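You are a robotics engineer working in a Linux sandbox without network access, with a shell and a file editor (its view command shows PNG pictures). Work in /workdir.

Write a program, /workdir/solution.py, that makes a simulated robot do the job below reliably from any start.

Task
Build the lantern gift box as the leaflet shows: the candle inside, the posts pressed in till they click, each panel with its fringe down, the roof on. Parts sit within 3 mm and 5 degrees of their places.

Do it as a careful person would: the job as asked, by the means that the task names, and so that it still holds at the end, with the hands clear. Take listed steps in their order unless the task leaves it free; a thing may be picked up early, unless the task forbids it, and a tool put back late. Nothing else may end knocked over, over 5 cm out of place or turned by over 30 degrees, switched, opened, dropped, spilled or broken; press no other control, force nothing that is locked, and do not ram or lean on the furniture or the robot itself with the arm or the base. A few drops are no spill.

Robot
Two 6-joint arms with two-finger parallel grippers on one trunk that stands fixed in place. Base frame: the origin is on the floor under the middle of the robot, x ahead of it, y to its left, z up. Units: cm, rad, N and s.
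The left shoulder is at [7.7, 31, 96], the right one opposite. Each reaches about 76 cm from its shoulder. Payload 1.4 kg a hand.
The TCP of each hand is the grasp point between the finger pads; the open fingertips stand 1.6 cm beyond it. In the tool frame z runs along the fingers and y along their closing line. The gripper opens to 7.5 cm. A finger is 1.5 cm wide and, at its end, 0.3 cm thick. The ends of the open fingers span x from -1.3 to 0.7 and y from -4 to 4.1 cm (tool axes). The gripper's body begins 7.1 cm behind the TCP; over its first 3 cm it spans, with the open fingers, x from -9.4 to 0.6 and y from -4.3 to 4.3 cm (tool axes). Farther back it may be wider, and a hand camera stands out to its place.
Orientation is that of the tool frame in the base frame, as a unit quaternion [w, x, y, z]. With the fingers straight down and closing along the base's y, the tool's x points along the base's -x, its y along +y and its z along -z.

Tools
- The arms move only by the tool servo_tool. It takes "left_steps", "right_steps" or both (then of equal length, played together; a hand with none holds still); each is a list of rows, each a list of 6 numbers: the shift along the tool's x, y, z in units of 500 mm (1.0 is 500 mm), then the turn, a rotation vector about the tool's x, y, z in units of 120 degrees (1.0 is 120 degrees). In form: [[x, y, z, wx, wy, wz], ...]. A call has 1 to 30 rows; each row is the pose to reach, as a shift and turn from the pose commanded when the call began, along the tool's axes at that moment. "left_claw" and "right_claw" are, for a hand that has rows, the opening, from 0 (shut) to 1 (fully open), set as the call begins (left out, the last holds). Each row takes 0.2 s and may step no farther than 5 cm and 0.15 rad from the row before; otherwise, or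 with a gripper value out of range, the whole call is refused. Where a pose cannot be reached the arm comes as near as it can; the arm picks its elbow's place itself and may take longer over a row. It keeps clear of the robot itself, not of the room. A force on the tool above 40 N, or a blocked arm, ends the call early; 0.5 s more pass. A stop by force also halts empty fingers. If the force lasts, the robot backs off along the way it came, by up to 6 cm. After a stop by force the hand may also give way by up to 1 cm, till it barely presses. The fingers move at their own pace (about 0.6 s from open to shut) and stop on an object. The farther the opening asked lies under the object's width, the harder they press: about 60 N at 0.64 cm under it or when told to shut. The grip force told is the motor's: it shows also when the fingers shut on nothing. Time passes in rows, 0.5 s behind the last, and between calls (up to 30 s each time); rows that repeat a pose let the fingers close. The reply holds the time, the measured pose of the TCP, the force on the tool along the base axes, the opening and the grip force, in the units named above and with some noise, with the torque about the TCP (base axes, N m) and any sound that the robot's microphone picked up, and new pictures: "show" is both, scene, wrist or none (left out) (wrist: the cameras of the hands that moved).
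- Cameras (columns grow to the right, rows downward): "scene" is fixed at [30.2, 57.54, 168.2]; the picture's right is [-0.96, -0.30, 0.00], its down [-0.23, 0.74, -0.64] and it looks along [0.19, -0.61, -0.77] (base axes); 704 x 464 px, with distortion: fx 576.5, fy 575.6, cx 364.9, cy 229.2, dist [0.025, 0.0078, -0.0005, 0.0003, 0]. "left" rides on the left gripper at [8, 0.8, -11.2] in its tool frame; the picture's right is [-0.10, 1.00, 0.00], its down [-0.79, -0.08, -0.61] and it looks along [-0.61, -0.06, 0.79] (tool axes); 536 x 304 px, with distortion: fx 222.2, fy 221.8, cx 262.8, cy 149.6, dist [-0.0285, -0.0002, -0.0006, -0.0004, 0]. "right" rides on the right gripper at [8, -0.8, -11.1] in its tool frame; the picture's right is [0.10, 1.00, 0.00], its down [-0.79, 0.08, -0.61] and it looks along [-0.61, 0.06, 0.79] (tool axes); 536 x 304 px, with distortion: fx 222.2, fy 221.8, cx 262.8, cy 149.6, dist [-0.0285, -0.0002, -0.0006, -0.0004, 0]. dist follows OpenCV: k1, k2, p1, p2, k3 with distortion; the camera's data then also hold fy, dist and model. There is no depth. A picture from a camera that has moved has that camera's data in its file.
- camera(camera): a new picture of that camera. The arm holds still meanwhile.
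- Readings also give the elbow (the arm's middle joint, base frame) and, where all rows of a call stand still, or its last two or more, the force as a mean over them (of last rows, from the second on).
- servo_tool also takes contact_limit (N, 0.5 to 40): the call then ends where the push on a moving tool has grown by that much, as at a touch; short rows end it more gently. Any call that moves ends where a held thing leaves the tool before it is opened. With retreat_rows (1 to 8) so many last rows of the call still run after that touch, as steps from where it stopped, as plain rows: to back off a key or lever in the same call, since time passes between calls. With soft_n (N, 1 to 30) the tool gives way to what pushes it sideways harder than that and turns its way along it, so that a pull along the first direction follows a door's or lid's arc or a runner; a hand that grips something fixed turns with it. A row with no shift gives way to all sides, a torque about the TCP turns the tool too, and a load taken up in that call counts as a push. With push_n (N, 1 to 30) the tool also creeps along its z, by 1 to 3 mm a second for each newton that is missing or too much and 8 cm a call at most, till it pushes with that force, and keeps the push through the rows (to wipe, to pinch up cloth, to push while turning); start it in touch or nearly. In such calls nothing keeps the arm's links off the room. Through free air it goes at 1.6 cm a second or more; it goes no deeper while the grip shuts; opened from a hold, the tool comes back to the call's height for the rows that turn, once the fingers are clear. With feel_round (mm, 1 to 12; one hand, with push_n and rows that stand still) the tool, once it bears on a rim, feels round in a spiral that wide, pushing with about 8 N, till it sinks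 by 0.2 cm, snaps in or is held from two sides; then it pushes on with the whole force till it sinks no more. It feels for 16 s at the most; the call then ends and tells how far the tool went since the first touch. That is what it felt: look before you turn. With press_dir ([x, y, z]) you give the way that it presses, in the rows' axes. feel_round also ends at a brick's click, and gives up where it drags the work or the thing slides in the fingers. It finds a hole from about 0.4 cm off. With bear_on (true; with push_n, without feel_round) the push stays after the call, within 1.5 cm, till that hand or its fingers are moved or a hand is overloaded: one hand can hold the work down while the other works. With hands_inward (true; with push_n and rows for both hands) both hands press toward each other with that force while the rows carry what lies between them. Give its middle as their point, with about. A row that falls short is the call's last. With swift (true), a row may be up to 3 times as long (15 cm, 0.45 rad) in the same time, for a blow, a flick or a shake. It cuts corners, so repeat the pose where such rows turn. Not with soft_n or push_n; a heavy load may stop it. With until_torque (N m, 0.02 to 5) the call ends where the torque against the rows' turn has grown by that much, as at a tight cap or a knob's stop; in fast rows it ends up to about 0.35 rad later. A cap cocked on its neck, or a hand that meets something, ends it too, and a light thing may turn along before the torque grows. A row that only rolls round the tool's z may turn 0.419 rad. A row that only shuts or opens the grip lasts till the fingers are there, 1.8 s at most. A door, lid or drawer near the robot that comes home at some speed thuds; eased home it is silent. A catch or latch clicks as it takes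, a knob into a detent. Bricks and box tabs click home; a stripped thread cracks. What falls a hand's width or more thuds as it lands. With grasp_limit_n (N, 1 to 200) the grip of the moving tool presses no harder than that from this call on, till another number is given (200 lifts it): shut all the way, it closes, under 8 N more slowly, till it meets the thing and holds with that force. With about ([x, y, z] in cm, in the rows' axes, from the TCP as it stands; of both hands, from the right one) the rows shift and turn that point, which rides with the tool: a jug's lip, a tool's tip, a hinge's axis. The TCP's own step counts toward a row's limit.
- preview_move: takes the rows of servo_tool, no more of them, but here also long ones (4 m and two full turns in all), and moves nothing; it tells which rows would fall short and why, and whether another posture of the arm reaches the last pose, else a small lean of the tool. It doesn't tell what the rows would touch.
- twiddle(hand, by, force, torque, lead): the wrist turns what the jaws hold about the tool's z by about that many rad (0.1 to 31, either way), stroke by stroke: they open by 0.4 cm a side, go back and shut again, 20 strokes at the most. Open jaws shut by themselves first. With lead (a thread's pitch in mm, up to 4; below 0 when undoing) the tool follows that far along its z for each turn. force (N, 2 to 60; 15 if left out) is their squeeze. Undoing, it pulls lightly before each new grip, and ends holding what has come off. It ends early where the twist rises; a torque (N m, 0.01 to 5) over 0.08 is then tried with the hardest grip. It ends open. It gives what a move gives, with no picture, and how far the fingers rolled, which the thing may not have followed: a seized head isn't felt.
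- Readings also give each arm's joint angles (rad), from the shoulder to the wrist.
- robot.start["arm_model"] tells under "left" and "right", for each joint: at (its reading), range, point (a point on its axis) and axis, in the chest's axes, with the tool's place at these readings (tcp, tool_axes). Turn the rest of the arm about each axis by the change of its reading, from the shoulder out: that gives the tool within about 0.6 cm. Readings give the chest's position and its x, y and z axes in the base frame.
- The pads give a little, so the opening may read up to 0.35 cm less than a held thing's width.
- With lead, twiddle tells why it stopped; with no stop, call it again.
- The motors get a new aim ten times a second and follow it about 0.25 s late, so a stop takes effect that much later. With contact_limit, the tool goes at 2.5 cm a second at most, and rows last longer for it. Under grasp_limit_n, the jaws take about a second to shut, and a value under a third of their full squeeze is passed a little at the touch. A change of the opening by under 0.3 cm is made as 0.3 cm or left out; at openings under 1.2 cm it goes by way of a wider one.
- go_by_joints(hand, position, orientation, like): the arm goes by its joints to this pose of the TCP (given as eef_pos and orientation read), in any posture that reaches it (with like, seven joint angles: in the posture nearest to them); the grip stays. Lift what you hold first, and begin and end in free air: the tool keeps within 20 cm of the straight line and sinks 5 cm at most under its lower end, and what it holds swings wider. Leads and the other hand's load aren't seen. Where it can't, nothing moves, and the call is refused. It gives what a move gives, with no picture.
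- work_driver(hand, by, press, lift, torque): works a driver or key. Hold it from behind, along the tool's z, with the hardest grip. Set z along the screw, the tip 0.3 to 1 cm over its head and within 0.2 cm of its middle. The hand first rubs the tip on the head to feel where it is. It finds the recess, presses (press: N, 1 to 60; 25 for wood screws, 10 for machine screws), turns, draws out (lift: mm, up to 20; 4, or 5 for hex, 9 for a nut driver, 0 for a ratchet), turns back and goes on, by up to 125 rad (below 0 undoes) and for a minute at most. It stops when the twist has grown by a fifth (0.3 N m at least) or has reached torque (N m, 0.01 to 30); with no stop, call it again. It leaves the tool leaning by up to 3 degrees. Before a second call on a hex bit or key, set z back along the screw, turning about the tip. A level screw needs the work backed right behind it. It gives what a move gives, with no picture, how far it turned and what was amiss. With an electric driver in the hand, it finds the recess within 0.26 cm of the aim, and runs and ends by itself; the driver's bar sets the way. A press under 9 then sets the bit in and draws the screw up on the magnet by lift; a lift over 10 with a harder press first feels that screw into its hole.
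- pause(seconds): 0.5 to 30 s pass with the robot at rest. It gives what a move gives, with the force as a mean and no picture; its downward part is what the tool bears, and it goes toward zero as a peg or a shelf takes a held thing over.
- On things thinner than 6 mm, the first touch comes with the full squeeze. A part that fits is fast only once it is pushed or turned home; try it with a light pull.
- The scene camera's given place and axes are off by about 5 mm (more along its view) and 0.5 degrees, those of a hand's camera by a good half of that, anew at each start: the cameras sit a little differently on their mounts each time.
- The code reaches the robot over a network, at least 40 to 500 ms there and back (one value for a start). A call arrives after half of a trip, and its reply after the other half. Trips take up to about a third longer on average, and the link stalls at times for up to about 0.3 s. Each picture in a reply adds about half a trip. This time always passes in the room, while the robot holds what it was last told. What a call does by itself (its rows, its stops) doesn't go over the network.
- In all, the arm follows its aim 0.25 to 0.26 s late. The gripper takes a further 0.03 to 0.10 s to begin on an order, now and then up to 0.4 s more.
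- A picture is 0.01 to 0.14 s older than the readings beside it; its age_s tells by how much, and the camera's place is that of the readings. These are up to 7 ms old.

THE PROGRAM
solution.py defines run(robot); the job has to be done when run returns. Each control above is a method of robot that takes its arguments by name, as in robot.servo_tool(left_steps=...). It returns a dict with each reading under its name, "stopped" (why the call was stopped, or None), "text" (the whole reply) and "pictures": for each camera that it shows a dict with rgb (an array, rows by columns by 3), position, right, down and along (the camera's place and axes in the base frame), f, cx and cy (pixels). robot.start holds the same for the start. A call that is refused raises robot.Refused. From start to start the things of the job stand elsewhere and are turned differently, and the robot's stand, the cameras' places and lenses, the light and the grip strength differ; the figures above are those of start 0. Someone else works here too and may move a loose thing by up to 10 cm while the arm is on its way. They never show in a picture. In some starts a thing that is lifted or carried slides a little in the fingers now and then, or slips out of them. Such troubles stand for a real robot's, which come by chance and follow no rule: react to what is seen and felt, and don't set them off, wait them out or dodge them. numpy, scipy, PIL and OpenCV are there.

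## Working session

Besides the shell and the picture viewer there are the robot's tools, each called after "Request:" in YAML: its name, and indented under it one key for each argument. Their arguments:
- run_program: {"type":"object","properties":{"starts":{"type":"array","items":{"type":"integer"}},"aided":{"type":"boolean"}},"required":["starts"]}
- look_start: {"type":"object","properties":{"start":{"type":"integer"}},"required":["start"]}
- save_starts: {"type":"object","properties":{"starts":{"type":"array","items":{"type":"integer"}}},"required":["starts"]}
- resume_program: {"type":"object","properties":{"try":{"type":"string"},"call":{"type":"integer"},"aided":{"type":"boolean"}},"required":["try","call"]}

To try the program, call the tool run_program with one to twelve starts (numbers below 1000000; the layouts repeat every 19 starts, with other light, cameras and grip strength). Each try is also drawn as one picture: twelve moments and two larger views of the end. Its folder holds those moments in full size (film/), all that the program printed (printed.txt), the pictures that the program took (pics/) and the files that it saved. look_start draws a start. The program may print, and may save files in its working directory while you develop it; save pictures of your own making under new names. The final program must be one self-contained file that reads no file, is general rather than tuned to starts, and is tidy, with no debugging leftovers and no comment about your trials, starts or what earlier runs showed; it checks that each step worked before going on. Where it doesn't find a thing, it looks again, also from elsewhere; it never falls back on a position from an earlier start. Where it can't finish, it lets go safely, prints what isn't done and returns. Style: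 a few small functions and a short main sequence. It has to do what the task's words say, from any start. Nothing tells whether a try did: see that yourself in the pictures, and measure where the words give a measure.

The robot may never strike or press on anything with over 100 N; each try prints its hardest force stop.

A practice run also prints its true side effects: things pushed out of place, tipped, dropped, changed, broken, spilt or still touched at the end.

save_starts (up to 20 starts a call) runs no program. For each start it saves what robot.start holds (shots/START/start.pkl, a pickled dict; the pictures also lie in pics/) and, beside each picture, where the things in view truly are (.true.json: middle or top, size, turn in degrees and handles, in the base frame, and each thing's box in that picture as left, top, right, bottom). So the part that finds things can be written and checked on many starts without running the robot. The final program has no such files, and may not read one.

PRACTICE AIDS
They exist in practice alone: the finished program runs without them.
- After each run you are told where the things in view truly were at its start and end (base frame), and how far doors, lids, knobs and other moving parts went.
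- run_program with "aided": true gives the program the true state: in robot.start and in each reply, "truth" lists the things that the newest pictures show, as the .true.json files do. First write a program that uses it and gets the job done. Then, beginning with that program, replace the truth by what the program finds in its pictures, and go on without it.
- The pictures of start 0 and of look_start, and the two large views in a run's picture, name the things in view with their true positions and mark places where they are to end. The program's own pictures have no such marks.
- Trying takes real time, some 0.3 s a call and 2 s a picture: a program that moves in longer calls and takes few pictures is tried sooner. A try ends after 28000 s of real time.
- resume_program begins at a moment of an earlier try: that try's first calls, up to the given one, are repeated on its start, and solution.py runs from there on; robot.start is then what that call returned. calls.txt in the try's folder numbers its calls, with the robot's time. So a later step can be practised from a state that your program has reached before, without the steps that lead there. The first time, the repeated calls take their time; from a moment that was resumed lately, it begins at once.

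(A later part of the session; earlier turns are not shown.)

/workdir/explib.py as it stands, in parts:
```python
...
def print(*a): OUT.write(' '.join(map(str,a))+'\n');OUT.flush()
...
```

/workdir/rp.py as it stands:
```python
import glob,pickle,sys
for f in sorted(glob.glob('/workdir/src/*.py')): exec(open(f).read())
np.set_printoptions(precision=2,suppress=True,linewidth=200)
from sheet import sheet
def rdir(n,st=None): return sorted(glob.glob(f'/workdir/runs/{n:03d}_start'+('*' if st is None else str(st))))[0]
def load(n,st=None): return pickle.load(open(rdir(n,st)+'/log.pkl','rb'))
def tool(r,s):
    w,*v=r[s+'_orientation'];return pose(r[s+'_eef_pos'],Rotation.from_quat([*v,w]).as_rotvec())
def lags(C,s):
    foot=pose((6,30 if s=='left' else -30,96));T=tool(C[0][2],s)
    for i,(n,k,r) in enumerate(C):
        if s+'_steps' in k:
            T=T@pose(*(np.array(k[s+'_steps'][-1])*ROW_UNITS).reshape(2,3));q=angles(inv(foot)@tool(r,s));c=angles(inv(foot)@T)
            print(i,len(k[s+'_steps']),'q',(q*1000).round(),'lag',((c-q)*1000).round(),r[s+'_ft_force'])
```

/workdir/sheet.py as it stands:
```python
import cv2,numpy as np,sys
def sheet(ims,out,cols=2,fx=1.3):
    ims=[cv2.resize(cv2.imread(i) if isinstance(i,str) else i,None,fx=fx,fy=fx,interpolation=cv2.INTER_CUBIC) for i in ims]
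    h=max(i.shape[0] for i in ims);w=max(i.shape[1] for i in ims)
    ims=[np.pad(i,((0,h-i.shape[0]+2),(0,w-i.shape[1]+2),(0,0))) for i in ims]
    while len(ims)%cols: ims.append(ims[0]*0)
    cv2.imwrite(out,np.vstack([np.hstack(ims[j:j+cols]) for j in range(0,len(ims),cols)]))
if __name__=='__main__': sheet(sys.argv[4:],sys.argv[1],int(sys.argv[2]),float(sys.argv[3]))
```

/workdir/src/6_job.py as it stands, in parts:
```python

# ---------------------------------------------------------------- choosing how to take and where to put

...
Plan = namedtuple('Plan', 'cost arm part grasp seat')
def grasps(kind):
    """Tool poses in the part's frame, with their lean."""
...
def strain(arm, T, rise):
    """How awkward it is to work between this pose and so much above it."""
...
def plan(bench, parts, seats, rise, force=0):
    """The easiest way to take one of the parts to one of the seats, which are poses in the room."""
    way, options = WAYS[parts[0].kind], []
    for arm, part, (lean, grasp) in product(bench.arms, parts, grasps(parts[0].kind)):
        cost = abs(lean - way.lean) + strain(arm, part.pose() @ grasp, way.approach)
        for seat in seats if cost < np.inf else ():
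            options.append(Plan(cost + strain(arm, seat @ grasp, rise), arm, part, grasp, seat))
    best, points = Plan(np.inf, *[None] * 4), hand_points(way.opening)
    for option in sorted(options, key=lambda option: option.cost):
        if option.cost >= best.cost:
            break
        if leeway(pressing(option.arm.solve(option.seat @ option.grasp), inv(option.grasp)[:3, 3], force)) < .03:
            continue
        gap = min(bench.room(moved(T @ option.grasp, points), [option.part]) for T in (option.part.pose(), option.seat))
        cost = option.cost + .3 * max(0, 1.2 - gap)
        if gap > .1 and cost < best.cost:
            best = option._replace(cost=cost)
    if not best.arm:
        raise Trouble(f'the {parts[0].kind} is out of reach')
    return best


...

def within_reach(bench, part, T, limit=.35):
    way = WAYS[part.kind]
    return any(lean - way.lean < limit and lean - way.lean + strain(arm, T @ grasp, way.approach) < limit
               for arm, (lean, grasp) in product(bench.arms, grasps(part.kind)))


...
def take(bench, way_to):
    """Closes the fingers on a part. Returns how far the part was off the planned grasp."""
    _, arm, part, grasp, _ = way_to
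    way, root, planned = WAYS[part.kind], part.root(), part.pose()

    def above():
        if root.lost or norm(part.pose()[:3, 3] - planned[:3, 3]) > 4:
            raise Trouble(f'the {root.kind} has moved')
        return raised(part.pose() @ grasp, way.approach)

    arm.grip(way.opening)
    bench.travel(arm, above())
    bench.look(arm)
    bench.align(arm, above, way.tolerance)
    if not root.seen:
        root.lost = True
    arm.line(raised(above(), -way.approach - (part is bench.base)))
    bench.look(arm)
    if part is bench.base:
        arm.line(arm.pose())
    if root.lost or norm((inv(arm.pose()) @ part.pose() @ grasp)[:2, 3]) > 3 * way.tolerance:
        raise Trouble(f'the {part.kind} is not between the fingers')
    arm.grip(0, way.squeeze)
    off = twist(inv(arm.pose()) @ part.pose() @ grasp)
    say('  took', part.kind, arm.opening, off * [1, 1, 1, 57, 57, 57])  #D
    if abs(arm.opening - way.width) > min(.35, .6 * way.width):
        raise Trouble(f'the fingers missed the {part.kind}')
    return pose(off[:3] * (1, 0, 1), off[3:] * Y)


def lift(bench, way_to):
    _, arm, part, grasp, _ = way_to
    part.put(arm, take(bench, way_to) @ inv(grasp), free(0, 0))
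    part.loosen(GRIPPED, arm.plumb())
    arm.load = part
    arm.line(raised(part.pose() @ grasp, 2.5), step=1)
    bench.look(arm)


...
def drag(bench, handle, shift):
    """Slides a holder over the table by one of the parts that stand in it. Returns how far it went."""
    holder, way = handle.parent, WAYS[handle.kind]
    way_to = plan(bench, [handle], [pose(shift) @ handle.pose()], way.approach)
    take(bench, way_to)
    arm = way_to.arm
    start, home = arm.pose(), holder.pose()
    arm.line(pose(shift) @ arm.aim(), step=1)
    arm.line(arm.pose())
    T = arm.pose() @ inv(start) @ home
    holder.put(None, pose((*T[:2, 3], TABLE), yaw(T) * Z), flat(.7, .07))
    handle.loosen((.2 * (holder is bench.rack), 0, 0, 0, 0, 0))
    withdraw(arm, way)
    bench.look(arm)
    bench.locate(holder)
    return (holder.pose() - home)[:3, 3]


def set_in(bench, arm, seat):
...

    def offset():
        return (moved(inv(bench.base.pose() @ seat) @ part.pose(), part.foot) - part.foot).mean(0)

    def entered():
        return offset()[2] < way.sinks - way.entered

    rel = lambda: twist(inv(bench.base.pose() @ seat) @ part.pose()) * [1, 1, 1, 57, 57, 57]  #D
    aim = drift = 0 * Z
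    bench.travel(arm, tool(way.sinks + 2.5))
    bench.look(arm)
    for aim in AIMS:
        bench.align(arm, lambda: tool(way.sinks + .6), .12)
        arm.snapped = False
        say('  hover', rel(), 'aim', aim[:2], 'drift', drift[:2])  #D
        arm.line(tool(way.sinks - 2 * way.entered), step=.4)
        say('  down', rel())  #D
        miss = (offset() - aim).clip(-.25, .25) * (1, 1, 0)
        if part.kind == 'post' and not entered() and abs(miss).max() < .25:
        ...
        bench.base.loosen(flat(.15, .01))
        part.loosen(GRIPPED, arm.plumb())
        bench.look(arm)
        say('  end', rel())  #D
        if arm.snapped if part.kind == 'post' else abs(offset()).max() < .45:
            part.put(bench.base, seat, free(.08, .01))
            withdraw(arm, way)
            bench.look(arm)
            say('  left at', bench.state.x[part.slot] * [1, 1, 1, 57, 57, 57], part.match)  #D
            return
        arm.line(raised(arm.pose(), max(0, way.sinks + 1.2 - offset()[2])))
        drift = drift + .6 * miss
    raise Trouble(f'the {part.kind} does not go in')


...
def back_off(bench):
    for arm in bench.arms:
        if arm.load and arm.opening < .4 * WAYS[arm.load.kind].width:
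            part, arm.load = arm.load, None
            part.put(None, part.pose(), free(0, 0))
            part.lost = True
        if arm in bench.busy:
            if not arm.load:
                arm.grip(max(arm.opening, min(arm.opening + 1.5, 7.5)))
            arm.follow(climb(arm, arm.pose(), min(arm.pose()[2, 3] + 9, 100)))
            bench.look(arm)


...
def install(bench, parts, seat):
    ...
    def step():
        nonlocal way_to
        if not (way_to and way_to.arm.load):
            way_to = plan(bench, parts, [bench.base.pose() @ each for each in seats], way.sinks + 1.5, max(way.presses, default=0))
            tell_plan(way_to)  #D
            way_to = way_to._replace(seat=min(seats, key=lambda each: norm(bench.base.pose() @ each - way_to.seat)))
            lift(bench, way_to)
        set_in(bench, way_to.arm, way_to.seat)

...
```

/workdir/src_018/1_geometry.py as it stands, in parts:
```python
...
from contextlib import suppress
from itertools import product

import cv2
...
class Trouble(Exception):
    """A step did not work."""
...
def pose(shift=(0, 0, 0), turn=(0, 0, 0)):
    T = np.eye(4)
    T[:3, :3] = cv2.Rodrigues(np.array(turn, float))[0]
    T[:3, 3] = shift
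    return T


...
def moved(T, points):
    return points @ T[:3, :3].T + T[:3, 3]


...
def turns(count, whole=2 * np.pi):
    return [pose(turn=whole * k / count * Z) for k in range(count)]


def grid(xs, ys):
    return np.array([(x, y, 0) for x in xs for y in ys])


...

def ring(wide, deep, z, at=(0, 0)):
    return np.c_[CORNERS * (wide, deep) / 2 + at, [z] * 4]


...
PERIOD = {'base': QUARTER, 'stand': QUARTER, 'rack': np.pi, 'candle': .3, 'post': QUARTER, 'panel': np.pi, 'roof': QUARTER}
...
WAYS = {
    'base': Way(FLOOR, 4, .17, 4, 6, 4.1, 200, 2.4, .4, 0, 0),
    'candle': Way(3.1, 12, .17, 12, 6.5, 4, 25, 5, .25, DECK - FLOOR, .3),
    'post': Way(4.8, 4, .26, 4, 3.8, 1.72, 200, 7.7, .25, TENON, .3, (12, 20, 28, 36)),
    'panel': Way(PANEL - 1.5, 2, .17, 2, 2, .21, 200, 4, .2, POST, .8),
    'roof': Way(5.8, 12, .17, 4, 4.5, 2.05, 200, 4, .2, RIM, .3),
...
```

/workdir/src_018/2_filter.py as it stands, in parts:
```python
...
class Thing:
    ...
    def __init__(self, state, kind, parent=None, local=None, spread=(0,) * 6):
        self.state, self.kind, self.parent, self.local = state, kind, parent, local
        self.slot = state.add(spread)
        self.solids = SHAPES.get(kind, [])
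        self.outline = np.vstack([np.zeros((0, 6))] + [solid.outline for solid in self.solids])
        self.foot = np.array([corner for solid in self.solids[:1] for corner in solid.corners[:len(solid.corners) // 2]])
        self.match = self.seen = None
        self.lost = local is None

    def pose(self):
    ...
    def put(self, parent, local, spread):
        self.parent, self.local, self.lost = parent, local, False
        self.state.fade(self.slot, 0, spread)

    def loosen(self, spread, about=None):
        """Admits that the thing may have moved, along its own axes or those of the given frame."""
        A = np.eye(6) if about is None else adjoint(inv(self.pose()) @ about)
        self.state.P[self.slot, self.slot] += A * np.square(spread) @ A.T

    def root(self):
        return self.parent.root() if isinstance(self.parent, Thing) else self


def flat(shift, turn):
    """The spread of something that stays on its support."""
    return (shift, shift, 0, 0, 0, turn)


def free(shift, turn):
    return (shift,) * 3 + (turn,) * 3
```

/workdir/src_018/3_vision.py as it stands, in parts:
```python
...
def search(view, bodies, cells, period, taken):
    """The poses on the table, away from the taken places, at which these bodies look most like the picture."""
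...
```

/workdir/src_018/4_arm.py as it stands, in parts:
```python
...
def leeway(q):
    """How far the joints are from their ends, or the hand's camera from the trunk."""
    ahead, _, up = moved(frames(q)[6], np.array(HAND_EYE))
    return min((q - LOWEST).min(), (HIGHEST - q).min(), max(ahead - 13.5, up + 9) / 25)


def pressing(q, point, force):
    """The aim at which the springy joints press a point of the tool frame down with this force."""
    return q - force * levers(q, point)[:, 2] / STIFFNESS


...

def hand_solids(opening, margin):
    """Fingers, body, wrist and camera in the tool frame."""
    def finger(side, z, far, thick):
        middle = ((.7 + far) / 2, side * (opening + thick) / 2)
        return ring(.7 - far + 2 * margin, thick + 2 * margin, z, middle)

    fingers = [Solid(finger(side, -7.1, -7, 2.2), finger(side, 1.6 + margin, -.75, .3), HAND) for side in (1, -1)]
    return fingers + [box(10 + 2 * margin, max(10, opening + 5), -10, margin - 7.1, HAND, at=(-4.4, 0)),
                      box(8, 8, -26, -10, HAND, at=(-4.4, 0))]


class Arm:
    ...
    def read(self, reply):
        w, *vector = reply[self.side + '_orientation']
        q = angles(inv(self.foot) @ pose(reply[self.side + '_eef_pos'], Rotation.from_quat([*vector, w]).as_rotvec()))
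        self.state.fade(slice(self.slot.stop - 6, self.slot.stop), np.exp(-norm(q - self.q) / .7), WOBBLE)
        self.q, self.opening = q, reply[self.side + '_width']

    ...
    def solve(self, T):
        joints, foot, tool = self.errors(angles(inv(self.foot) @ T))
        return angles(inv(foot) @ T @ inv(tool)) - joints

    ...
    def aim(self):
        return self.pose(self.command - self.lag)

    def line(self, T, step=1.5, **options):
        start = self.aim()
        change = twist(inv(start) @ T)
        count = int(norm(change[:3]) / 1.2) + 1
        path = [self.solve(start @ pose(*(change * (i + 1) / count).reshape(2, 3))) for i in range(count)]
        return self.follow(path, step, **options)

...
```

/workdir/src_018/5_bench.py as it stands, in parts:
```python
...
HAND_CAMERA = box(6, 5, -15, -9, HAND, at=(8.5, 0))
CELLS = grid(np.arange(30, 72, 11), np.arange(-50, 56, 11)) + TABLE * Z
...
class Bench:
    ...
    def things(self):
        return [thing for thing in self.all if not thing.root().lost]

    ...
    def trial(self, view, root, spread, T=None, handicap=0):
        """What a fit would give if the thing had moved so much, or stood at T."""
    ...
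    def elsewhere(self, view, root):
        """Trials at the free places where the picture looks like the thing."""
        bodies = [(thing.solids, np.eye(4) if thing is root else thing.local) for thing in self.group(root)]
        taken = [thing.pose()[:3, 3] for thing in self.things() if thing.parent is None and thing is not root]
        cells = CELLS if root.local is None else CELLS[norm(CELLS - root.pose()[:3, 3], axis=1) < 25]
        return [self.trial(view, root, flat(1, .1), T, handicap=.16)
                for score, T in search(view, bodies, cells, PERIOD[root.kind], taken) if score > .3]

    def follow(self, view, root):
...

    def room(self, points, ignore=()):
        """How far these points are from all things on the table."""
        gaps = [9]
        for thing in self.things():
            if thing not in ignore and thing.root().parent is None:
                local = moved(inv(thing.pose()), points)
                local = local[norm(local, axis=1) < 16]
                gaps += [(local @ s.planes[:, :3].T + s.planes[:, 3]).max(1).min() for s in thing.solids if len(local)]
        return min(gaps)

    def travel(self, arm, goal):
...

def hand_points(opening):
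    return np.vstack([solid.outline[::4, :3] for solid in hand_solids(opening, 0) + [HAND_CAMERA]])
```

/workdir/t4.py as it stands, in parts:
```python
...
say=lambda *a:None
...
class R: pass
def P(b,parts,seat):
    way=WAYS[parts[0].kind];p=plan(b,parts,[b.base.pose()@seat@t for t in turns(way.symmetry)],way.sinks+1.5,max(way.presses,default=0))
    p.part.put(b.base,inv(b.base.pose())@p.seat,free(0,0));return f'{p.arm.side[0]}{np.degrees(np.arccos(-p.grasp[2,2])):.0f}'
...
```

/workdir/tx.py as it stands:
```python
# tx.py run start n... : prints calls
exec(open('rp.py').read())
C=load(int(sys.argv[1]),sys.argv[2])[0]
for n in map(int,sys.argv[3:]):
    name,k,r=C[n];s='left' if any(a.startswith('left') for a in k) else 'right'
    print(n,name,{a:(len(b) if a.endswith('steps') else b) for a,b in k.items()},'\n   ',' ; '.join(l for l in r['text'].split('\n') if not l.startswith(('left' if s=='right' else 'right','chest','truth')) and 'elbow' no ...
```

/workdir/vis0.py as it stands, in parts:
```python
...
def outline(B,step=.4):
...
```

View /workdir/v/a.png

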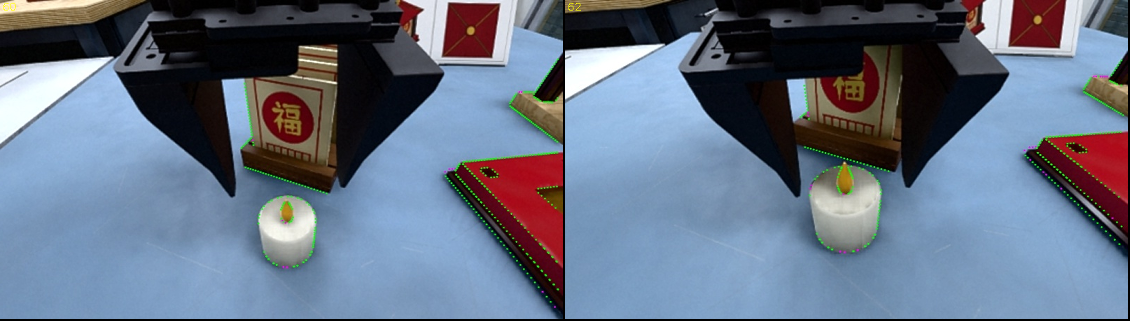

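```bash
cd /workdir && sed -n '/PLAN 274/,/PLAN 294/p' runs/019_start87/out.txt | grep -v trials | cut -c1-170; python3 tx.py 19 87 288 289 290 | cut -c1-600;  python3 - <<'E'
exec(open('rp.py').read())
C,S,N=load(19,87)
for i in range(284,296):
    n,k,r=C[i];T=r.get('truth') or []
    if isinstance(T,dict): T=T.get('things',[])
    print(i,r.get('clock'),r.get('right_eef_pos'),r.get('right_width'),r.get('heard'),[(t['centre'],t['yaw'],t['tilt']) for t in T if 'roof' in t['name']])
E
```

```text
PLAN 274 t563 roof right 0.17 lean 15 [ 57.44 -36.5 ] [36.1   0.13]
  look 279 r ro0.92
  settle 282 x3 0.06
  look 283 r ro0.91
  look 285 r ro0.82
  took roof 2.09 [-0.08 -0.03 -0.04  0.25 -0.17  0.08]
  look 288 r ro0.85 held [ 0.01 -0.   -0.01  0.15  0.13  0.12]
   ! 289 stopped in row 5 (right hand): the held thing left the tool; the commanded pose is now the measured one {'stopped in row 5 (right hand)': 'the held thing left th
TROUBLE the roof slipped out
  look 292 r roLOST
  look 294 s ba0.94 st0.90 ra1.00 ro0.93
PLAN 294 t0 roof right 0.21 lean 20 [ 57.65 -36.86] [36.07  0.13]
288 servo_tool {'right_steps': 1, 'show': 'wrist'} 
    clock: 595.3 ; right_eef_pos: [57.25, -36.81, 82.21] ; right_ft_force: [1.1, -0.4, -1.0] ; right_mean force: [1.03, -0.18, -1.41] ; right_wrist_torque: [0.01, -0.04, 0.02] ; right_width: 2.09 ; right_grip_force: 56.9 ; right_joint angles: [-0.115, 1.018, 0.0, 0.929, 0.925, 1.653, 0.11] ; right joints allow a turn about the tool's z of: [1.92, -2.094]
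289 servo_tool {'right_steps': 23} 
    clock: 597.8 ; right_eef_pos: [57.06, -36.84, 91.95] ; right_ft_force: [2.8, -1.0, -0.4] ; right_wrist_torque: [0.02, 0.04, 0.0] ; right_width: 0.0 ; right_grip_force: 43.9 ; right_joint angles: [-0.117, 1.044, 0.0, 0.489, 1.328, 1.653, 0.112] ; right joints allow a turn about the tool's z of: [1.92, -2.094] ; stopped in row 5 (right hand): the held thing left the tool; the commanded pose is now the measured one
290 servo_tool {'right_steps': 1, 'right_claw': 0.2, 'grasp_limit_n': 200} 
    clock: 598.9 ; right_eef_pos: [57.06, -36.82, 91.93] ; right_ft_force: [0.5, -0.8, 0.1] ; right_mean force: [0.48, 0.13, -0.07] ; right_wrist_torque: [0.02, 0.03, 0.01] ; right_width: 1.5 ; right_grip_force: 0.0 ; right_joint angles: [-0.115, 1.044, 0.0, 0.489, 1.328, 1.653, 0.11] ; right joints allow a turn about the tool's z of: [1.92, -2.094]
284 590.7 [57.49, -36.9, 80.75] 4.52 None [([57.5, -36.6, 77.5], 99.0, 0)]
285 591.6 [57.49, -36.89, 80.76] 4.52 None [([57.5, -36.6, 77.5], 99.0, 0)]
286 593.1 [57.41, -36.88, 80.62] 2.09 None [([57.5, -36.5, 77.6], 99.0, 0)]
287 594.4 [57.27, -36.71, 82.24] 2.09 None [([57.3, -36.5, 79.1], 99.0, 1)]
288 595.3 [57.25, -36.81, 82.21] 2.09 None [([57.3, -36.5, 79.1], 99.0, 1)]
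289 597.8 [57.06, -36.84, 91.95] 0.0 None [([57.8, -37.3, 77.5], 94.0, 0)]
290 598.9 [57.06, -36.82, 91.93] 1.5 None [([57.8, -37.3, 77.5], 94.0, 0)]
291 601.0 [56.92, -36.97, 100.78] 1.5 None [([57.8, -37.3, 77.5], 94.0, 0)]
292 601.9 [56.94, -36.92, 100.7] 1.5 None [([57.8, -37.3, 77.5], 94.0, 0)]
293 606.2 [20.81, -52.89, 101.13] 1.5 None [([57.8, -37.3, 77.5], 94.0, 0)]
294 None None None None [([57.8, -37.3, 77.5], 94.0, 0)]
295 608.8 [20.83, -52.87, 101.1] 4.51 None [([57.8, -37.3, 77.5], 94.0, 0)]
```

```bash
cd /workdir && python3 - <<'E'
import glob,numpy as np,collections
np.set_printoptions(precision=2,suppress=True,linewidth=200)
D=collections.defaultdict(list)
for f in glob.glob('runs/01[89]*/out.txt'):
    kind=None;end=None
    for l in open(f):
        if l.startswith('PLAN'): kind=l.split()[3]
        if l.startswith('  end'): end=np.array(l.split('[')[1].strip(' ]\n').split(),float)
        if 'left at' in l: D[kind].append(np.r_[end,float(l.split()[-1]) if 'None' not in l else -1])
for k,v in D.items():
    v=np.array(v);print(k,len(v),'mean',v.mean(0),'\n   max',abs(v).max(0),'min match',np.sort(v[:,6])[:4])
E
```

```text
candle 19 mean [-0.03 -0.02  0.19  0.04 -0.14  0.05  0.85] 
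   max [0.24 0.13 0.31 2.22 2.15 0.36 0.95] min match [0.75 0.78 0.81 0.81]
post 76 mean [-0.03  0.02  0.06  0.03 -0.08  0.13  0.98] 
   max [0.14 0.26 0.24 1.34 2.71 1.27 1.  ] min match [0.9  0.91 0.94 0.94]
panel 75 mean [-0.01 -0.01  0.05 -0.07  0.04  0.17  0.91] 
   max [0.22 0.1  0.43 0.63 1.2  0.72 1.  ] min match [0.59 0.66 0.7  0.72]
roof 18 mean [ 0.04 -0.02  0.17  0.05  0.    0.12  0.89] 
   max [0.17 0.12 0.26 0.31 0.23 0.35 0.96] min match [0.8  0.82 0.82 0.84]
```

```bash
cd /workdir && python3 - <<'E'
import cv2
im=cv2.imread('runs/019_start92/film.png');print(im.shape)
h,w=im.shape[:2]
cv2.imwrite('v/a.png',cv2.resize(im[int(h*.55):],None,fx=.6,fy=.6,interpolation=cv2.INTER_AREA))
E
```

```text
(1000, 1280, 3)
```

View /workdir/v/a.png

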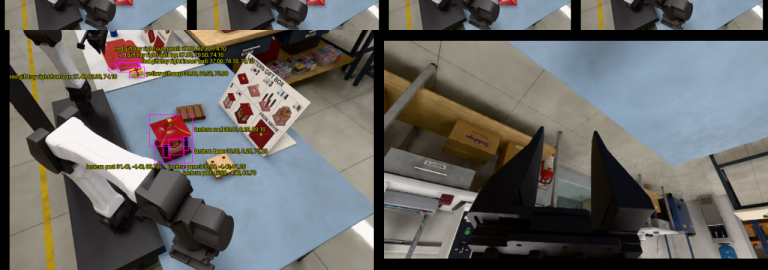

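```bash
cd /workdir && grep -n "look" runs/019_start92/out.txt | tail -6 | cut -c1-60; python3 - <<'E'
exec(open('rp.py').read())
C,S,N=load(19,92)
n=[s[0] for s in S]
a=list(C[n[-4]][2]['pictures'].values())[0]['rgb'][::-1,::-1,::-1]
b=C[n[-1]][2]['pictures']['scene']['rgb'][...,::-1]
b=cv2.resize(np.ascontiguousarray(b[60:290,230:570]),None,fx=2.2,fy=2.2,interpolation=cv2.INTER_CUBIC)
a=cv2.resize(np.ascontiguousarray(a[60:,130:410]),None,fx=2,fy=2,interpolation=cv2.INTER_CUBIC)
H=max(a.shape[0],b.shape[0]);pad=lambda x:np.pad(x,((0,H-x.shape[0]),(0,0),(0,0)))
cv2.imwrite('v/a.png',np.hstack([pad(a),pad(b)]))
E
```

```text
298:  look 358 r st0.97 ra1.00 ro0.85 held [-0.16  0.01  0.0
301:  look 362 r st0.98 ra1.00 ro0.85 held [-0.17  0.01  0.0
304:  look 364 r st0.96 ra1.00 ro0.85 held [-0.17  0.01  0.0
308:  look 367 r st0.96 ra1.00 ro0.84 held [-0.17  0.01  0.0
310:  look 370 r ba0.82 st0.99 ra1.00
312:  look 372 s ba0.89 st0.99 ra1.00
```

View /workdir/v/a.png

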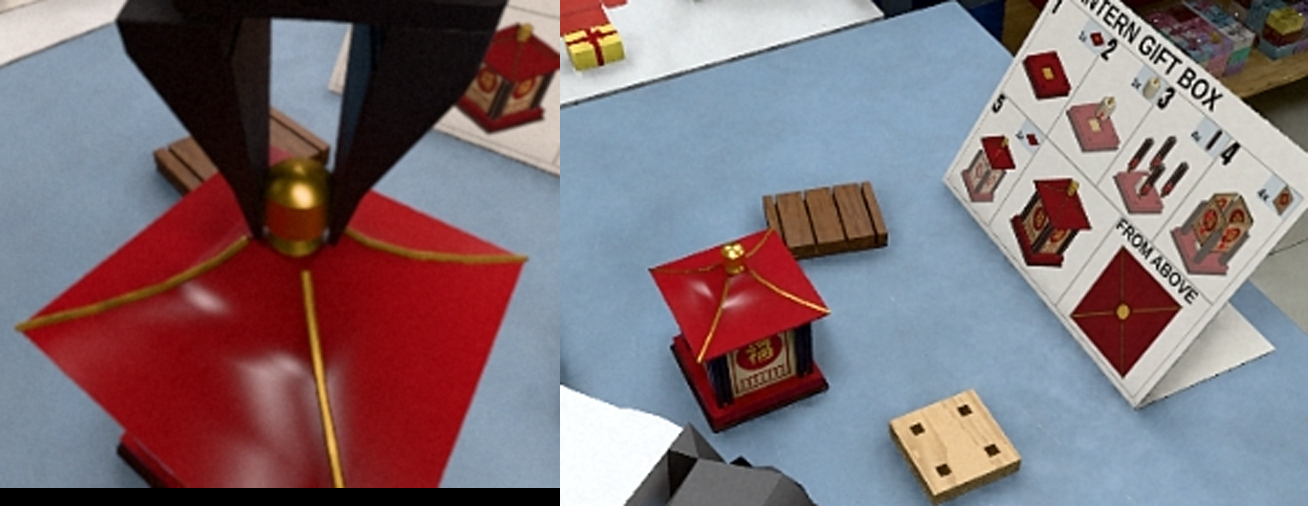

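```bash
cd /workdir && cp -r src src_019 && python3 - <<'E'
def edit(f,*pairs):
    s=open(f).read()
    for a,b in pairs:
        assert s.count(a)==1,(f,a,s.count(a))
        s=s.replace(a,b)
    open(f,'w').write(s)
edit('src/1_geometry.py',
("from itertools import product\n","from functools import lru_cache\nfrom itertools import product\n"),
('''def ring(wide, deep, z''','''def distance(points, solids):
    """How far the nearest of the points is from the solids."""
    return min((points @ solid.planes[:, :3].T + solid.planes[:, 3]).max(1).min(initial=9) for solid in solids)


def ring(wide, deep, z'''))
edit('src/2_filter.py',
("""        self.match = self.seen = None
""","""        self.match = self.seen = None
        self.holes, self.bad_grasps = [], []
"""),
('''    def loosen(self''','''    def lose(self):
        self.put(None, self.pose(), free(0, 0))
        self.lost = True

    def loosen(self'''))
edit('src/4_arm.py',
('''def hand_solids(opening, margin):
    """Fingers, body, wrist and camera in the tool frame."""''','''@lru_cache
def hand_solids(opening, margin):
    """Fingers, body and wrist in the tool frame."""'''))
edit('src/5_bench.py',
('''        """Trials at the free places where the picture looks like the thing."""''','''        """Trials in the holes that the thing was over, and at the free places where the picture looks like it."""'''),
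('''        cells = CELLS if root.local is None else CELLS[norm(CELLS - root.pose()[:3, 3], axis=1) < 25]
        return [self.trial(view, root, flat(1, .1), T, handicap=.16)
                for score, T in search(view, bodies, cells, PERIOD[root.kind], taken) if score > .3]
''','''        cells = CELLS if root.local is None else CELLS[norm((CELLS - root.pose()[:3, 3])[:, :2], axis=1) < 25]
        places = [] if root in self.posts + self.panels else search(view, bodies, cells, PERIOD[root.kind], taken)
        return ([self.trial(view, root, flat(.15, .02), holder.pose() @ local, handicap=.1) for holder, local in root.holes]
                + [self.trial(view, root, flat(1, .1), T, handicap=.16) for score, T in places if score > .3])
'''),
('''    def room(self, points, ignore=()):
        """How far these points are from all things on the table."""
        gaps = [9]
        for thing in self.things():
            if thing not in ignore and thing.root().parent is None:
                local = moved(inv(thing.pose()), points)
                local = local[norm(local, axis=1) < 16]
                gaps += [(local @ s.planes[:, :3].T + s.planes[:, 3]).max(1).min() for s in thing.solids if len(local)]
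        return min(gaps)
''','''    def obstacles(self, ignore):
        return [thing for thing in self.things() if thing not in ignore and thing.root().parent is None]

    def room(self, points, ignore=()):
        """How far these points are from all things on the table."""
        local = [(moved(inv(thing.pose()), points), thing.solids) for thing in self.obstacles(ignore)]
        return min(distance(at[norm(at, axis=1) < 16], solids) for at, solids in local)

    def hand_room(self, T, opening, ignore):
        """How far a hand at T is from all things on the table."""
        edges = np.vstack([moved(inv(T) @ thing.pose(), thing.outline[:, :3]) for thing in self.obstacles(ignore)])
        return min(distance(edges, hand_solids(opening, 0) + [HAND_CAMERA]), self.room(moved(T, hand_points(opening)), ignore))
'''),
("def hand_points(opening):","@lru_cache\ndef hand_points(opening):"))
edit('src/6_job.py',
("""        for seat in seats if cost""","""        cost += .15 * sum(norm(grasp - bad) < .3 for bad in part.bad_grasps)
        for seat in seats if cost"""),
("best, points = Plan(np.inf, *[None] * 4), hand_points(way.opening)","best = Plan(np.inf, *[None] * 4)"),
("bench.room(moved(T @ option.grasp, points), [option.part]) for T","bench.hand_room(T @ option.grasp, way.opening, [option.part]) for T"),
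("""3 * way.tolerance:
""","""3 * way.tolerance:
        part.bad_grasps.append(grasp)
"""),
("""        raise Trouble(f'the fingers missed""","""        part.bad_grasps.append(grasp)
        raise Trouble(f'the fingers missed"""),
("""    part.put(arm, take(bench, way_to) @ inv(grasp), free(0, 0))
""","""    off = take(bench, way_to)
    part.holes += [(part.parent, part.local)] if part.parent else []
    part.put(arm, off @ inv(grasp), free(0, 0))
"""),
("arm.line(pose(shift) @ arm.aim(), step=1)","arm.line(pose(shift * (1 + 1.2 / norm(shift))) @ arm.aim(), step=1)"),
("""    aim = drift = 0 * Z
""","""    aim = drift = 0 * Z
    part.holes[1:] = [(bench.base, seat)]
"""),
("""            say('  left at', bench.state.x[part.slot] * [1, 1, 1, 57, 57, 57], part.match)  #D
            return
""","""            say('  left at', bench.state.x[part.slot] * [1, 1, 1, 57, 57, 57], part.match)  #D
            if part.match is None or part.match > .4:
                return
            part.lose()
            raise Trouble(f'the {part.kind} did not stay in its place')
"""),
("""            part, arm.load = arm.load, None
            part.put(None, part.pose(), free(0, 0))
            part.lost = True
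""","""            arm.load.lose()
            arm.load = None
"""),
("""            way_to = plan(bench, parts, [bench.base.pose() @ each for each in seats], way.sinks + 1.5, max(way.presses, default=0))
""","""            strays = [part for part in parts if not part.parent]
            way_to = plan(bench, strays or parts, [bench.base.pose() @ each for each in seats],
                          way.sinks + 1.5, max(way.presses, default=0))
"""),
)
E
BX=36 python3 t4.py 2>&1 | cut -c1-200
```

```text
 0 base [36.  0.] r10 B45[36 24] ca l10 | st r15 r15 r15 r20 | ra l15 l15 l10 l20 | ro r15 6s
 1 base [36.  -1.5] l10 ca l10 | st r15 r15 r15 r15 | ra D[-4  1]10 l20 l20 l15 D[ 2 -1]10 l10 | ro r10 6s
 2 base [34.5 -3. ] r10 ca l10 | st r15 r15 r15 r15 | ra D[-8 -2]15 l20 l15 l30 D[6 1]10 l25 | ro r15 5s
 3 base [36.  0.] l10 ca l10 | st r15 r15 r20 r20 | ra D[-9  3]10 l10 l10 l20 D[ 8 -3]10 l15 | ro r20 4s
 4 base [34.5  0. ] l15 ca l10 | st r15 r15 r15 r25 | ra l15 l10 l10 l15 | ro r10 5s
 5 base [34.5  0. ] l25 B35[36 27] ca l10 | st l15 l15 l15 l15 | ra l15 l10 l10 l15 | ro r10 6s
 6 base [36.  0.] l10 ca l10 | st r15 r15 r15 r15 | ra l10 l15 l15 l10 | ro r10 5s
 7 base [34.5  1.5] r10 ca l20 | st r20 r25 r35 l45 | ra l10 l10 l10 l10 | ro r10 4s
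 8 base [36.  0.] l10 ca l10 | st r15 r15 r20 r25 | ra l15 l10 l10 l15 | ro r10 4s
 9 base [36.  0.] l50 ca r20 | st r15 r15 r15 r20 | ra l15 l15 l10 l10 | ro r20 4s
10 base [33.  0.] l10 ca l10 | st r15 r15 r20 r25 | ra l10 l10 l15 l15 | ro r25 4s
11 base [36.  0.] l15 ca l10 | st r15 r15 r20 r25 | ra l15 l10 l10 l15 | ro r20 4s
12 base [36.  -1.5] r10 B35[36 24] ca l10 | st r15 r20 r20 r30 | ra l10 l10 l20 l20 B45[ 36 -24] | ro r10 6s
13 base [36.  0.] l10 ca l20 | st D[-14  -5]50 r20 r25 r30 D[12  4]45 r45 | ra l15 l15 l10 l10 | ro r10 6s
14 base [36.  0.] l10 B45[36 24] ca l10 | st r20 r15 r25 r30 | ra l15 l15 l10 l30 | ro r10 5s
15 base [36.  0.] l10 ca l10 | st r20 r20 r35 r35 | ra l10 l15 l15 l10 | ro r10 4s
16 base [36.  0.] r10 ca l10 | st r15 r15 r15 r15 | ra D[-10   2]10 l10 l10 l15 D[ 8 -2]10 l15 | ro r10 5s
17 base [36.  0.] l20 ca l10 | st r15 r15 r15 r15 | ra D[-7 -3]10 l15 l15 l20 D[6 2]10 l10 | ro r10 4s
18 base [34.5  0. ] r55 ca r10 | st r15 r15 r15 r15 | ra l10 l10 l20 l30 B30[ 33 -31] | ro r10 5s
```

```bash
cd /workdir && cat > t10.py <<'E'
import sys
src=open('t4.py').read().replace("def P(b,parts,seat):","def P(b,parts,seat):\n    if len(parts)==1 and parts[0].kind=='post': DBG(b,parts[0],seat)")
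def DBG(b,part,seat):
    way=WAYS['post']
    for arm,(lean,g),t in product(b.arms,grasps('post'),turns(4)):
        S=b.base.pose()@seat@t;c=abs(lean-way.lean)+strain(arm,part.pose()@g,way.approach)+strain(arm,S@g,way.sinks+1.5)
        if c<1.2:
            r=[]
            for T in(part.pose()@g,S@g):
                H=hand_solids(way.opening,0)+[HAND_CAMERA]
                L=[(distance(moved(inv(T)@th.pose(),th.outline[:,:3]),[h]),th.kind,i) for th in b.obstacles([part]) for i,h in enumerate(H)]
                r.append('%.2f %s %d'%min(L)+' old %.2f'%b.room(moved(T,hand_points(way.opening)),[part]))
            print(arm.side,round(np.degrees(lean)),'%.2f'%c,r,'press %.2f'%leeway(pressing(arm.solve(S@g),inv(g)[:3,3],36)))
exec(src)
E
BX=36 python3 t10.py 7 13 2>&1 | cut -c1-200
```

```text
left 25 0.78 ['2.37 stand 0 old 3.42', '0.15 post 4 old 0.78'] press 0.22
left 25 1.02 ['2.37 stand 0 old 3.42', '1.65 candle 0 old 2.04'] press -0.16
left 30 0.48 ['2.26 stand 0 old 3.17', '-0.42 post 4 old -0.01'] press 0.19
left 35 0.42 ['2.27 stand 0 old 2.02', '-0.25 post 4 old -0.28'] press 0.15
left 40 0.50 ['1.49 panel 4 old 1.49', '-0.05 post 4 old -0.10'] press 0.11
left 45 0.59 ['0.84 panel 4 old 1.21', '0.14 post 4 old 0.15'] press 0.07
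left 50 0.67 ['0.81 panel 4 old 1.07', '0.34 post 4 old 0.33'] press 0.03
left 55 0.76 ['0.74 panel 4 old 1.07', '0.02 post 2 old 0.19'] press -0.01
left 60 0.84 ['0.89 panel 4 old 1.21', '-0.45 post 2 old -0.42'] press -0.05
left 30 0.62 ['-0.85 post 4 old 0.34', '-0.42 post 4 old -0.01'] press 0.19
left 35 0.50 ['-1.85 post 4 old 0.44', '-0.25 post 4 old -0.28'] press 0.15
left 40 0.51 ['-2.10 post 4 old 0.51', '-0.05 post 4 old -0.10'] press 0.11
left 45 0.60 ['-2.10 post 4 old 0.38', '0.14 post 4 old 0.15'] press 0.07
left 50 0.68 ['-2.10 post 4 old 0.45', '0.34 post 4 old 0.33'] press 0.03
left 55 0.77 ['-2.10 post 4 old 0.09', '0.02 post 2 old 0.19'] press -0.01
left 60 0.85 ['-2.10 post 4 old -0.54', '-0.45 post 2 old -0.42'] press -0.05
right 30 0.85 ['-0.85 post 4 old 0.34', '1.63 candle 1 old 2.00'] press 0.18
right 35 0.48 ['-1.85 post 4 old 0.44', '1.68 candle 1 old 1.93'] press 0.14
right 40 0.49 ['-2.10 post 4 old 0.51', '1.72 candle 1 old 1.70'] press 0.10
right 45 0.57 ['-2.10 post 4 old 0.38', '1.76 candle 1 old 1.03'] press 0.06
right 50 0.66 ['-2.10 post 4 old 0.45', '1.81 candle 1 old 0.80'] press 0.03
right 55 0.74 ['-2.10 post 4 old 0.09', '1.83 candle 1 old 0.79'] press -0.01
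right 60 0.83 ['-2.10 post 4 old -0.54', '1.82 candle 1 old 1.11'] press -0.04
 7 base [34.5  1.5] r10 ca l20 | st r20 r25 r35 l45 | ra l10 l10 l10 l10 | ro r10 5s
left 60 1.07 ['2.53 stand 0 old 2.94', '-0.45 post 2 old -0.42'] press 0.32
left 60 1.07 ['2.53 stand 0 old 2.94', '1.74 candle 0 old 1.56'] press -0.16
left 40 0.69 ['0.02 post 2 old 0.35', '-0.05 post 4 old -0.10'] press 0.49
left 40 0.69 ['0.02 post 2 old 0.35', '2.27 base 0 old 2.20'] press -0.05
left 45 0.59 ['-0.22 post 2 old 0.23', '0.14 post 4 old 0.15'] press 0.45
left 45 0.59 ['-0.22 post 2 old 0.23', '2.26 base 0 old 2.10'] press -0.09
left 50 0.67 ['-0.30 post 2 old -0.20', '0.34 post 4 old 0.33'] press 0.40
left 50 0.67 ['-0.30 post 2 old -0.20', '2.30 base 1 old 1.99'] press -0.13
left 55 0.76 ['-0.30 post 2 old -0.30', '0.02 post 2 old 0.19'] press 0.36
left 55 0.76 ['-0.30 post 2 old -0.30', '2.05 candle 0 old 1.89'] press -0.15
left 60 0.84 ['-0.62 base 4 old -0.62', '-0.45 post 2 old -0.42'] press 0.32
left 60 0.84 ['-0.62 base 4 old -0.62', '1.74 candle 0 old 1.56'] press -0.16
right 25 0.48 ['1.43 post 1 old 1.16', '2.37 base 1 old 2.49'] press 0.09
right 25 0.49 ['1.43 post 1 old 1.16', '1.64 candle 0 old 2.04'] press 0.60
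right 30 0.32 ['0.95 post 2 old 0.70', '2.25 base 0 old 2.40'] press 0.02
right 30 0.34 ['0.95 post 2 old 0.70', '1.67 candle 0 old 2.02'] press 0.57
right 35 0.41 ['0.35 post 2 old 0.42', '2.23 base 1 old 2.30'] press -0.04
right 35 0.43 ['0.35 post 2 old 0.42', '1.70 candle 0 old 1.97'] press 0.54
right 40 0.49 ['0.02 post 2 old 0.35', '2.27 base 0 old 2.20'] press -0.09
right 40 0.51 ['0.02 post 2 old 0.35', '1.72 candle 0 old 1.70'] press 0.50
right 45 0.58 ['-0.22 post 2 old 0.23', '2.26 base 0 old 2.10'] press -0.14
right 45 0.60 ['-0.22 post 2 old 0.23', '1.76 candle 0 old 0.73'] press 0.47
right 50 0.66 ['-0.30 post 2 old -0.20', '2.30 base 1 old 1.99'] press -0.18
right 50 0.68 ['-0.30 post 2 old -0.20', '1.81 candle 0 old 0.70'] press 0.44
right 55 0.75 ['-0.30 post 2 old -0.30', '2.05 candle 0 old 1.89'] press -0.20
right 55 0.77 ['-0.30 post 2 old -0.30', '1.83 candle 0 old 0.48'] press 0.41
right 60 0.83 ['-0.62 base 4 old -0.62', '1.74 candle 0 old 1.56'] press -0.22
right 60 0.85 ['-0.62 base 4 old -0.62', '1.82 candle 0 old 0.68'] press 0.38
right 30 1.06 ['0.95 post 2 old 0.80', '2.25 base 0 old 2.40'] press 0.02
right 30 1.08 ['0.95 post 2 old 0.80', '1.67 candle 0 old 2.02'] press 0.57
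right 35 0.70 ['0.35 post 2 old 0.42', '2.23 base 1 old 2.30'] press -0.04
right 35 0.71 ['0.35 post 2 old 0.42', '1.70 candle 0 old 1.97'] press 0.54
right 40 0.63 ['0.02 post 2 old 0.02', '2.27 base 0 old 2.20'] press -0.09
right 40 0.65 ['0.02 post 2 old 0.02', '1.72 candle 0 old 1.70'] press 0.50
right 45 0.61 ['-0.22 post 2 old 0.02', '2.26 base 0 old 2.10'] press -0.14
right 45 0.63 ['-0.22 post 2 old 0.02', '1.76 candle 0 old 0.73'] press 0.47
right 50 0.69 ['-0.30 post 2 old 0.02', '2.30 base 1 old 1.99'] press -0.18
right 50 0.71 ['-0.30 post 2 old 0.02', '1.81 candle 0 old 0.70'] press 0.44
right 55 0.78 ['-0.30 post 2 old -0.30', '2.05 candle 0 old 1.89'] press -0.20
right 55 0.80 ['-0.30 post 2 old -0.30', '1.83 candle 0 old 0.48'] press 0.41
right 60 0.86 ['-0.30 post 2 old -0.30', '1.74 candle 0 old 1.56'] press -0.22
right 60 0.88 ['-0.30 post 2 old -0.30', '1.82 candle 0 old 0.68'] press 0.38
left 55 0.95 ['0.61 post 4 old 0.78', '0.02 post 2 old 0.19'] press 0.04
left 60 0.83 ['0.75 post 4 old 0.92', '-0.45 post 2 old -0.42'] press -0.00
right 40 0.65 ['0.93 post 4 old 1.21', '1.78 candle 1 old 1.70'] press 0.16
right 45 0.59 ['0.79 post 4 old 0.92', '1.87 candle 1 old 1.02'] press 0.12
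right 50 0.67 ['0.67 post 4 old 0.78', '1.92 candle 1 old 0.80'] press 0.09
right 55 0.76 ['0.61 post 4 old 0.78', '1.95 candle 1 old 0.84'] press 0.05
right 60 0.84 ['0.75 post 4 old 0.92', '1.95 candle 1 old 1.08'] press 0.03
13 base [36.  0.] l10 ca l20 | st D[-14  -5]50 r20 r25 r30 D[12  4]45 r45 | ra l15 l15 l10 l10 | ro r10 8s
```

```bash
cd /workdir && cat > ed.py <<'E'
def edit(f,*pairs):
    f='/workdir/src/'+[n for n in __import__('os').listdir('/workdir/src') if n.startswith(str(f))][0]
    s=open(f).read()
    for a,b in pairs:
        assert s.count(a)==1,(f,a,s.count(a))
        s=s.replace(a,b)
    open(f,'w').write(s)
def swap(f,first,nxt,new):
    f='/workdir/src/'+[n for n in __import__('os').listdir('/workdir/src') if n.startswith(str(f))][0]
    s=open(f).read();a=s.index(first);b=s.index(nxt,a+1) if nxt else len(s)
    open(f,'w').write(s[:a]+new+s[b:])
E
python3 - <<'E'
from ed import *
swap(6,'def within_reach(','# -------','''def within_reach(bench, part, T, limit=.52):
    return any(lean < limit and lean + strain(arm, T @ grasp, WAYS[part.kind].approach) < limit
               for arm, (lean, grasp) in product(bench.arms, grasps(part.kind)))


def nearer(bench, holder):
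    """The shortest clear shift that brings all parts in a holder within reach. A panel only pulls across its slot."""
    group, T, steps = bench.group(holder), holder.pose(), np.arange(-20, 21, 2)
    shifts = grid(steps if holder is bench.stand else [0], steps) @ T[:3, :3].T
    outline = moved(T, holder.outline[::3, :3])
    for limit, shift in [(.66, 0 * Z), *product((.5, .66, .95), sorted(shifts[shifts[:, 0] <= 0], key=norm))]:
        clear = not shift.any() or bench.room(np.vstack([outline + shift * share for share in (.5, 1)]), group) > 2
        if clear and all(within_reach(bench, part, pose(shift) @ part.pose(), limit) for part in group[1:]):
            return shift
    return 0 * Z


''')
E
BX=36 python3 t4.py 2>&1 | cut -c1-200
```

```text
 0 base [36.  0.] r10 B45[36 24] ca l10 | st r15 r15 r15 r20 | ra D[-2  1]10 l15 l15 l15 l10 | ro r15 6s
 1 base [36.  -1.5] l10 ca l10 | st r15 r15 r15 r15 | ra D[-4  1]10 l20 l20 l15 D[ 2 -1]10 l10 | ro r10 5s
 2 base [34.5 -3. ] r10 ca l10 | st r15 r15 r15 r15 | ra D[-8 -2]15 l20 l15 l30 D[6 1]10 l25 | ro r15 5s
 3 base [36.  0.] l10 ca l10 | st r15 r15 r20 r20 | ra D[-9  3]10 l10 l10 l20 D[ 8 -3]10 l15 | ro r20 4s
 4 base [34.5  0. ] l15 ca l10 | st r15 r15 r15 r25 | ra l15 l10 l10 l15 | ro r10 5s
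 5 base [34.5  0. ] l25 B35[36 27] ca l10 | st l15 l15 l15 l15 | ra l15 l10 l10 l15 | ro r10 6s
 6 base [36.  0.] l10 ca l10 | st r15 r15 r15 r15 | ra l10 l15 l15 l10 | ro r10 5s
 7 base [34.5  1.5] r10 ca l20 | st r20 r25 r35 l45 | ra l10 l10 l10 l10 | ro r10 4s
 8 base [36.  0.] l10 ca l10 | st r15 r15 r20 r25 | ra l15 l10 l10 l15 | ro r10 4s
 9 base [36.  0.] l50 ca r20 | st r15 r15 r15 r20 | ra l15 l15 l10 l10 | ro r20 4s
10 base [33.  0.] l10 ca l10 | st r15 r15 r20 r25 | ra l10 l10 l15 l15 | ro r25 4s
11 base [36.  0.] l15 ca l10 | st r15 r15 r20 r25 | ra l15 l10 l10 l15 | ro r20 4s
12 base [36.  -1.5] r10 B35[36 24] ca l10 | st r15 r20 r20 r30 | ra l10 l10 l20 l20 B45[ 36 -24] | ro r10 6s
13 base [36.  0.] l10 ca l20 | st D[-15  11]50 l15 l20 r50 FAIL the post is out of reach 5s
14 base [36.  0.] l10 B45[36 24] ca l10 | st r20 r15 r25 r30 | ra l15 l15 l10 l30 | ro r10 5s
15 base [36.  0.] l10 ca l10 | st r20 r20 r35 r35 | ra l10 l15 l15 l10 | ro r10 4s
16 base [36.  0.] r10 ca l10 | st r15 r15 r15 r15 | ra D[-10   2]10 l10 l10 l15 D[ 8 -2]10 l15 | ro r10 5s
17 base [36.  0.] l20 ca l10 | st r15 r15 r15 r15 | ra D[-7 -3]10 l15 l15 l20 D[6 2]10 l10 | ro r10 4s
18 base [34.5  0. ] r55 ca r10 | st r15 r15 r15 r15 | ra l10 l10 l20 l30 B30[ 33 -31] | ro r10 5s
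```

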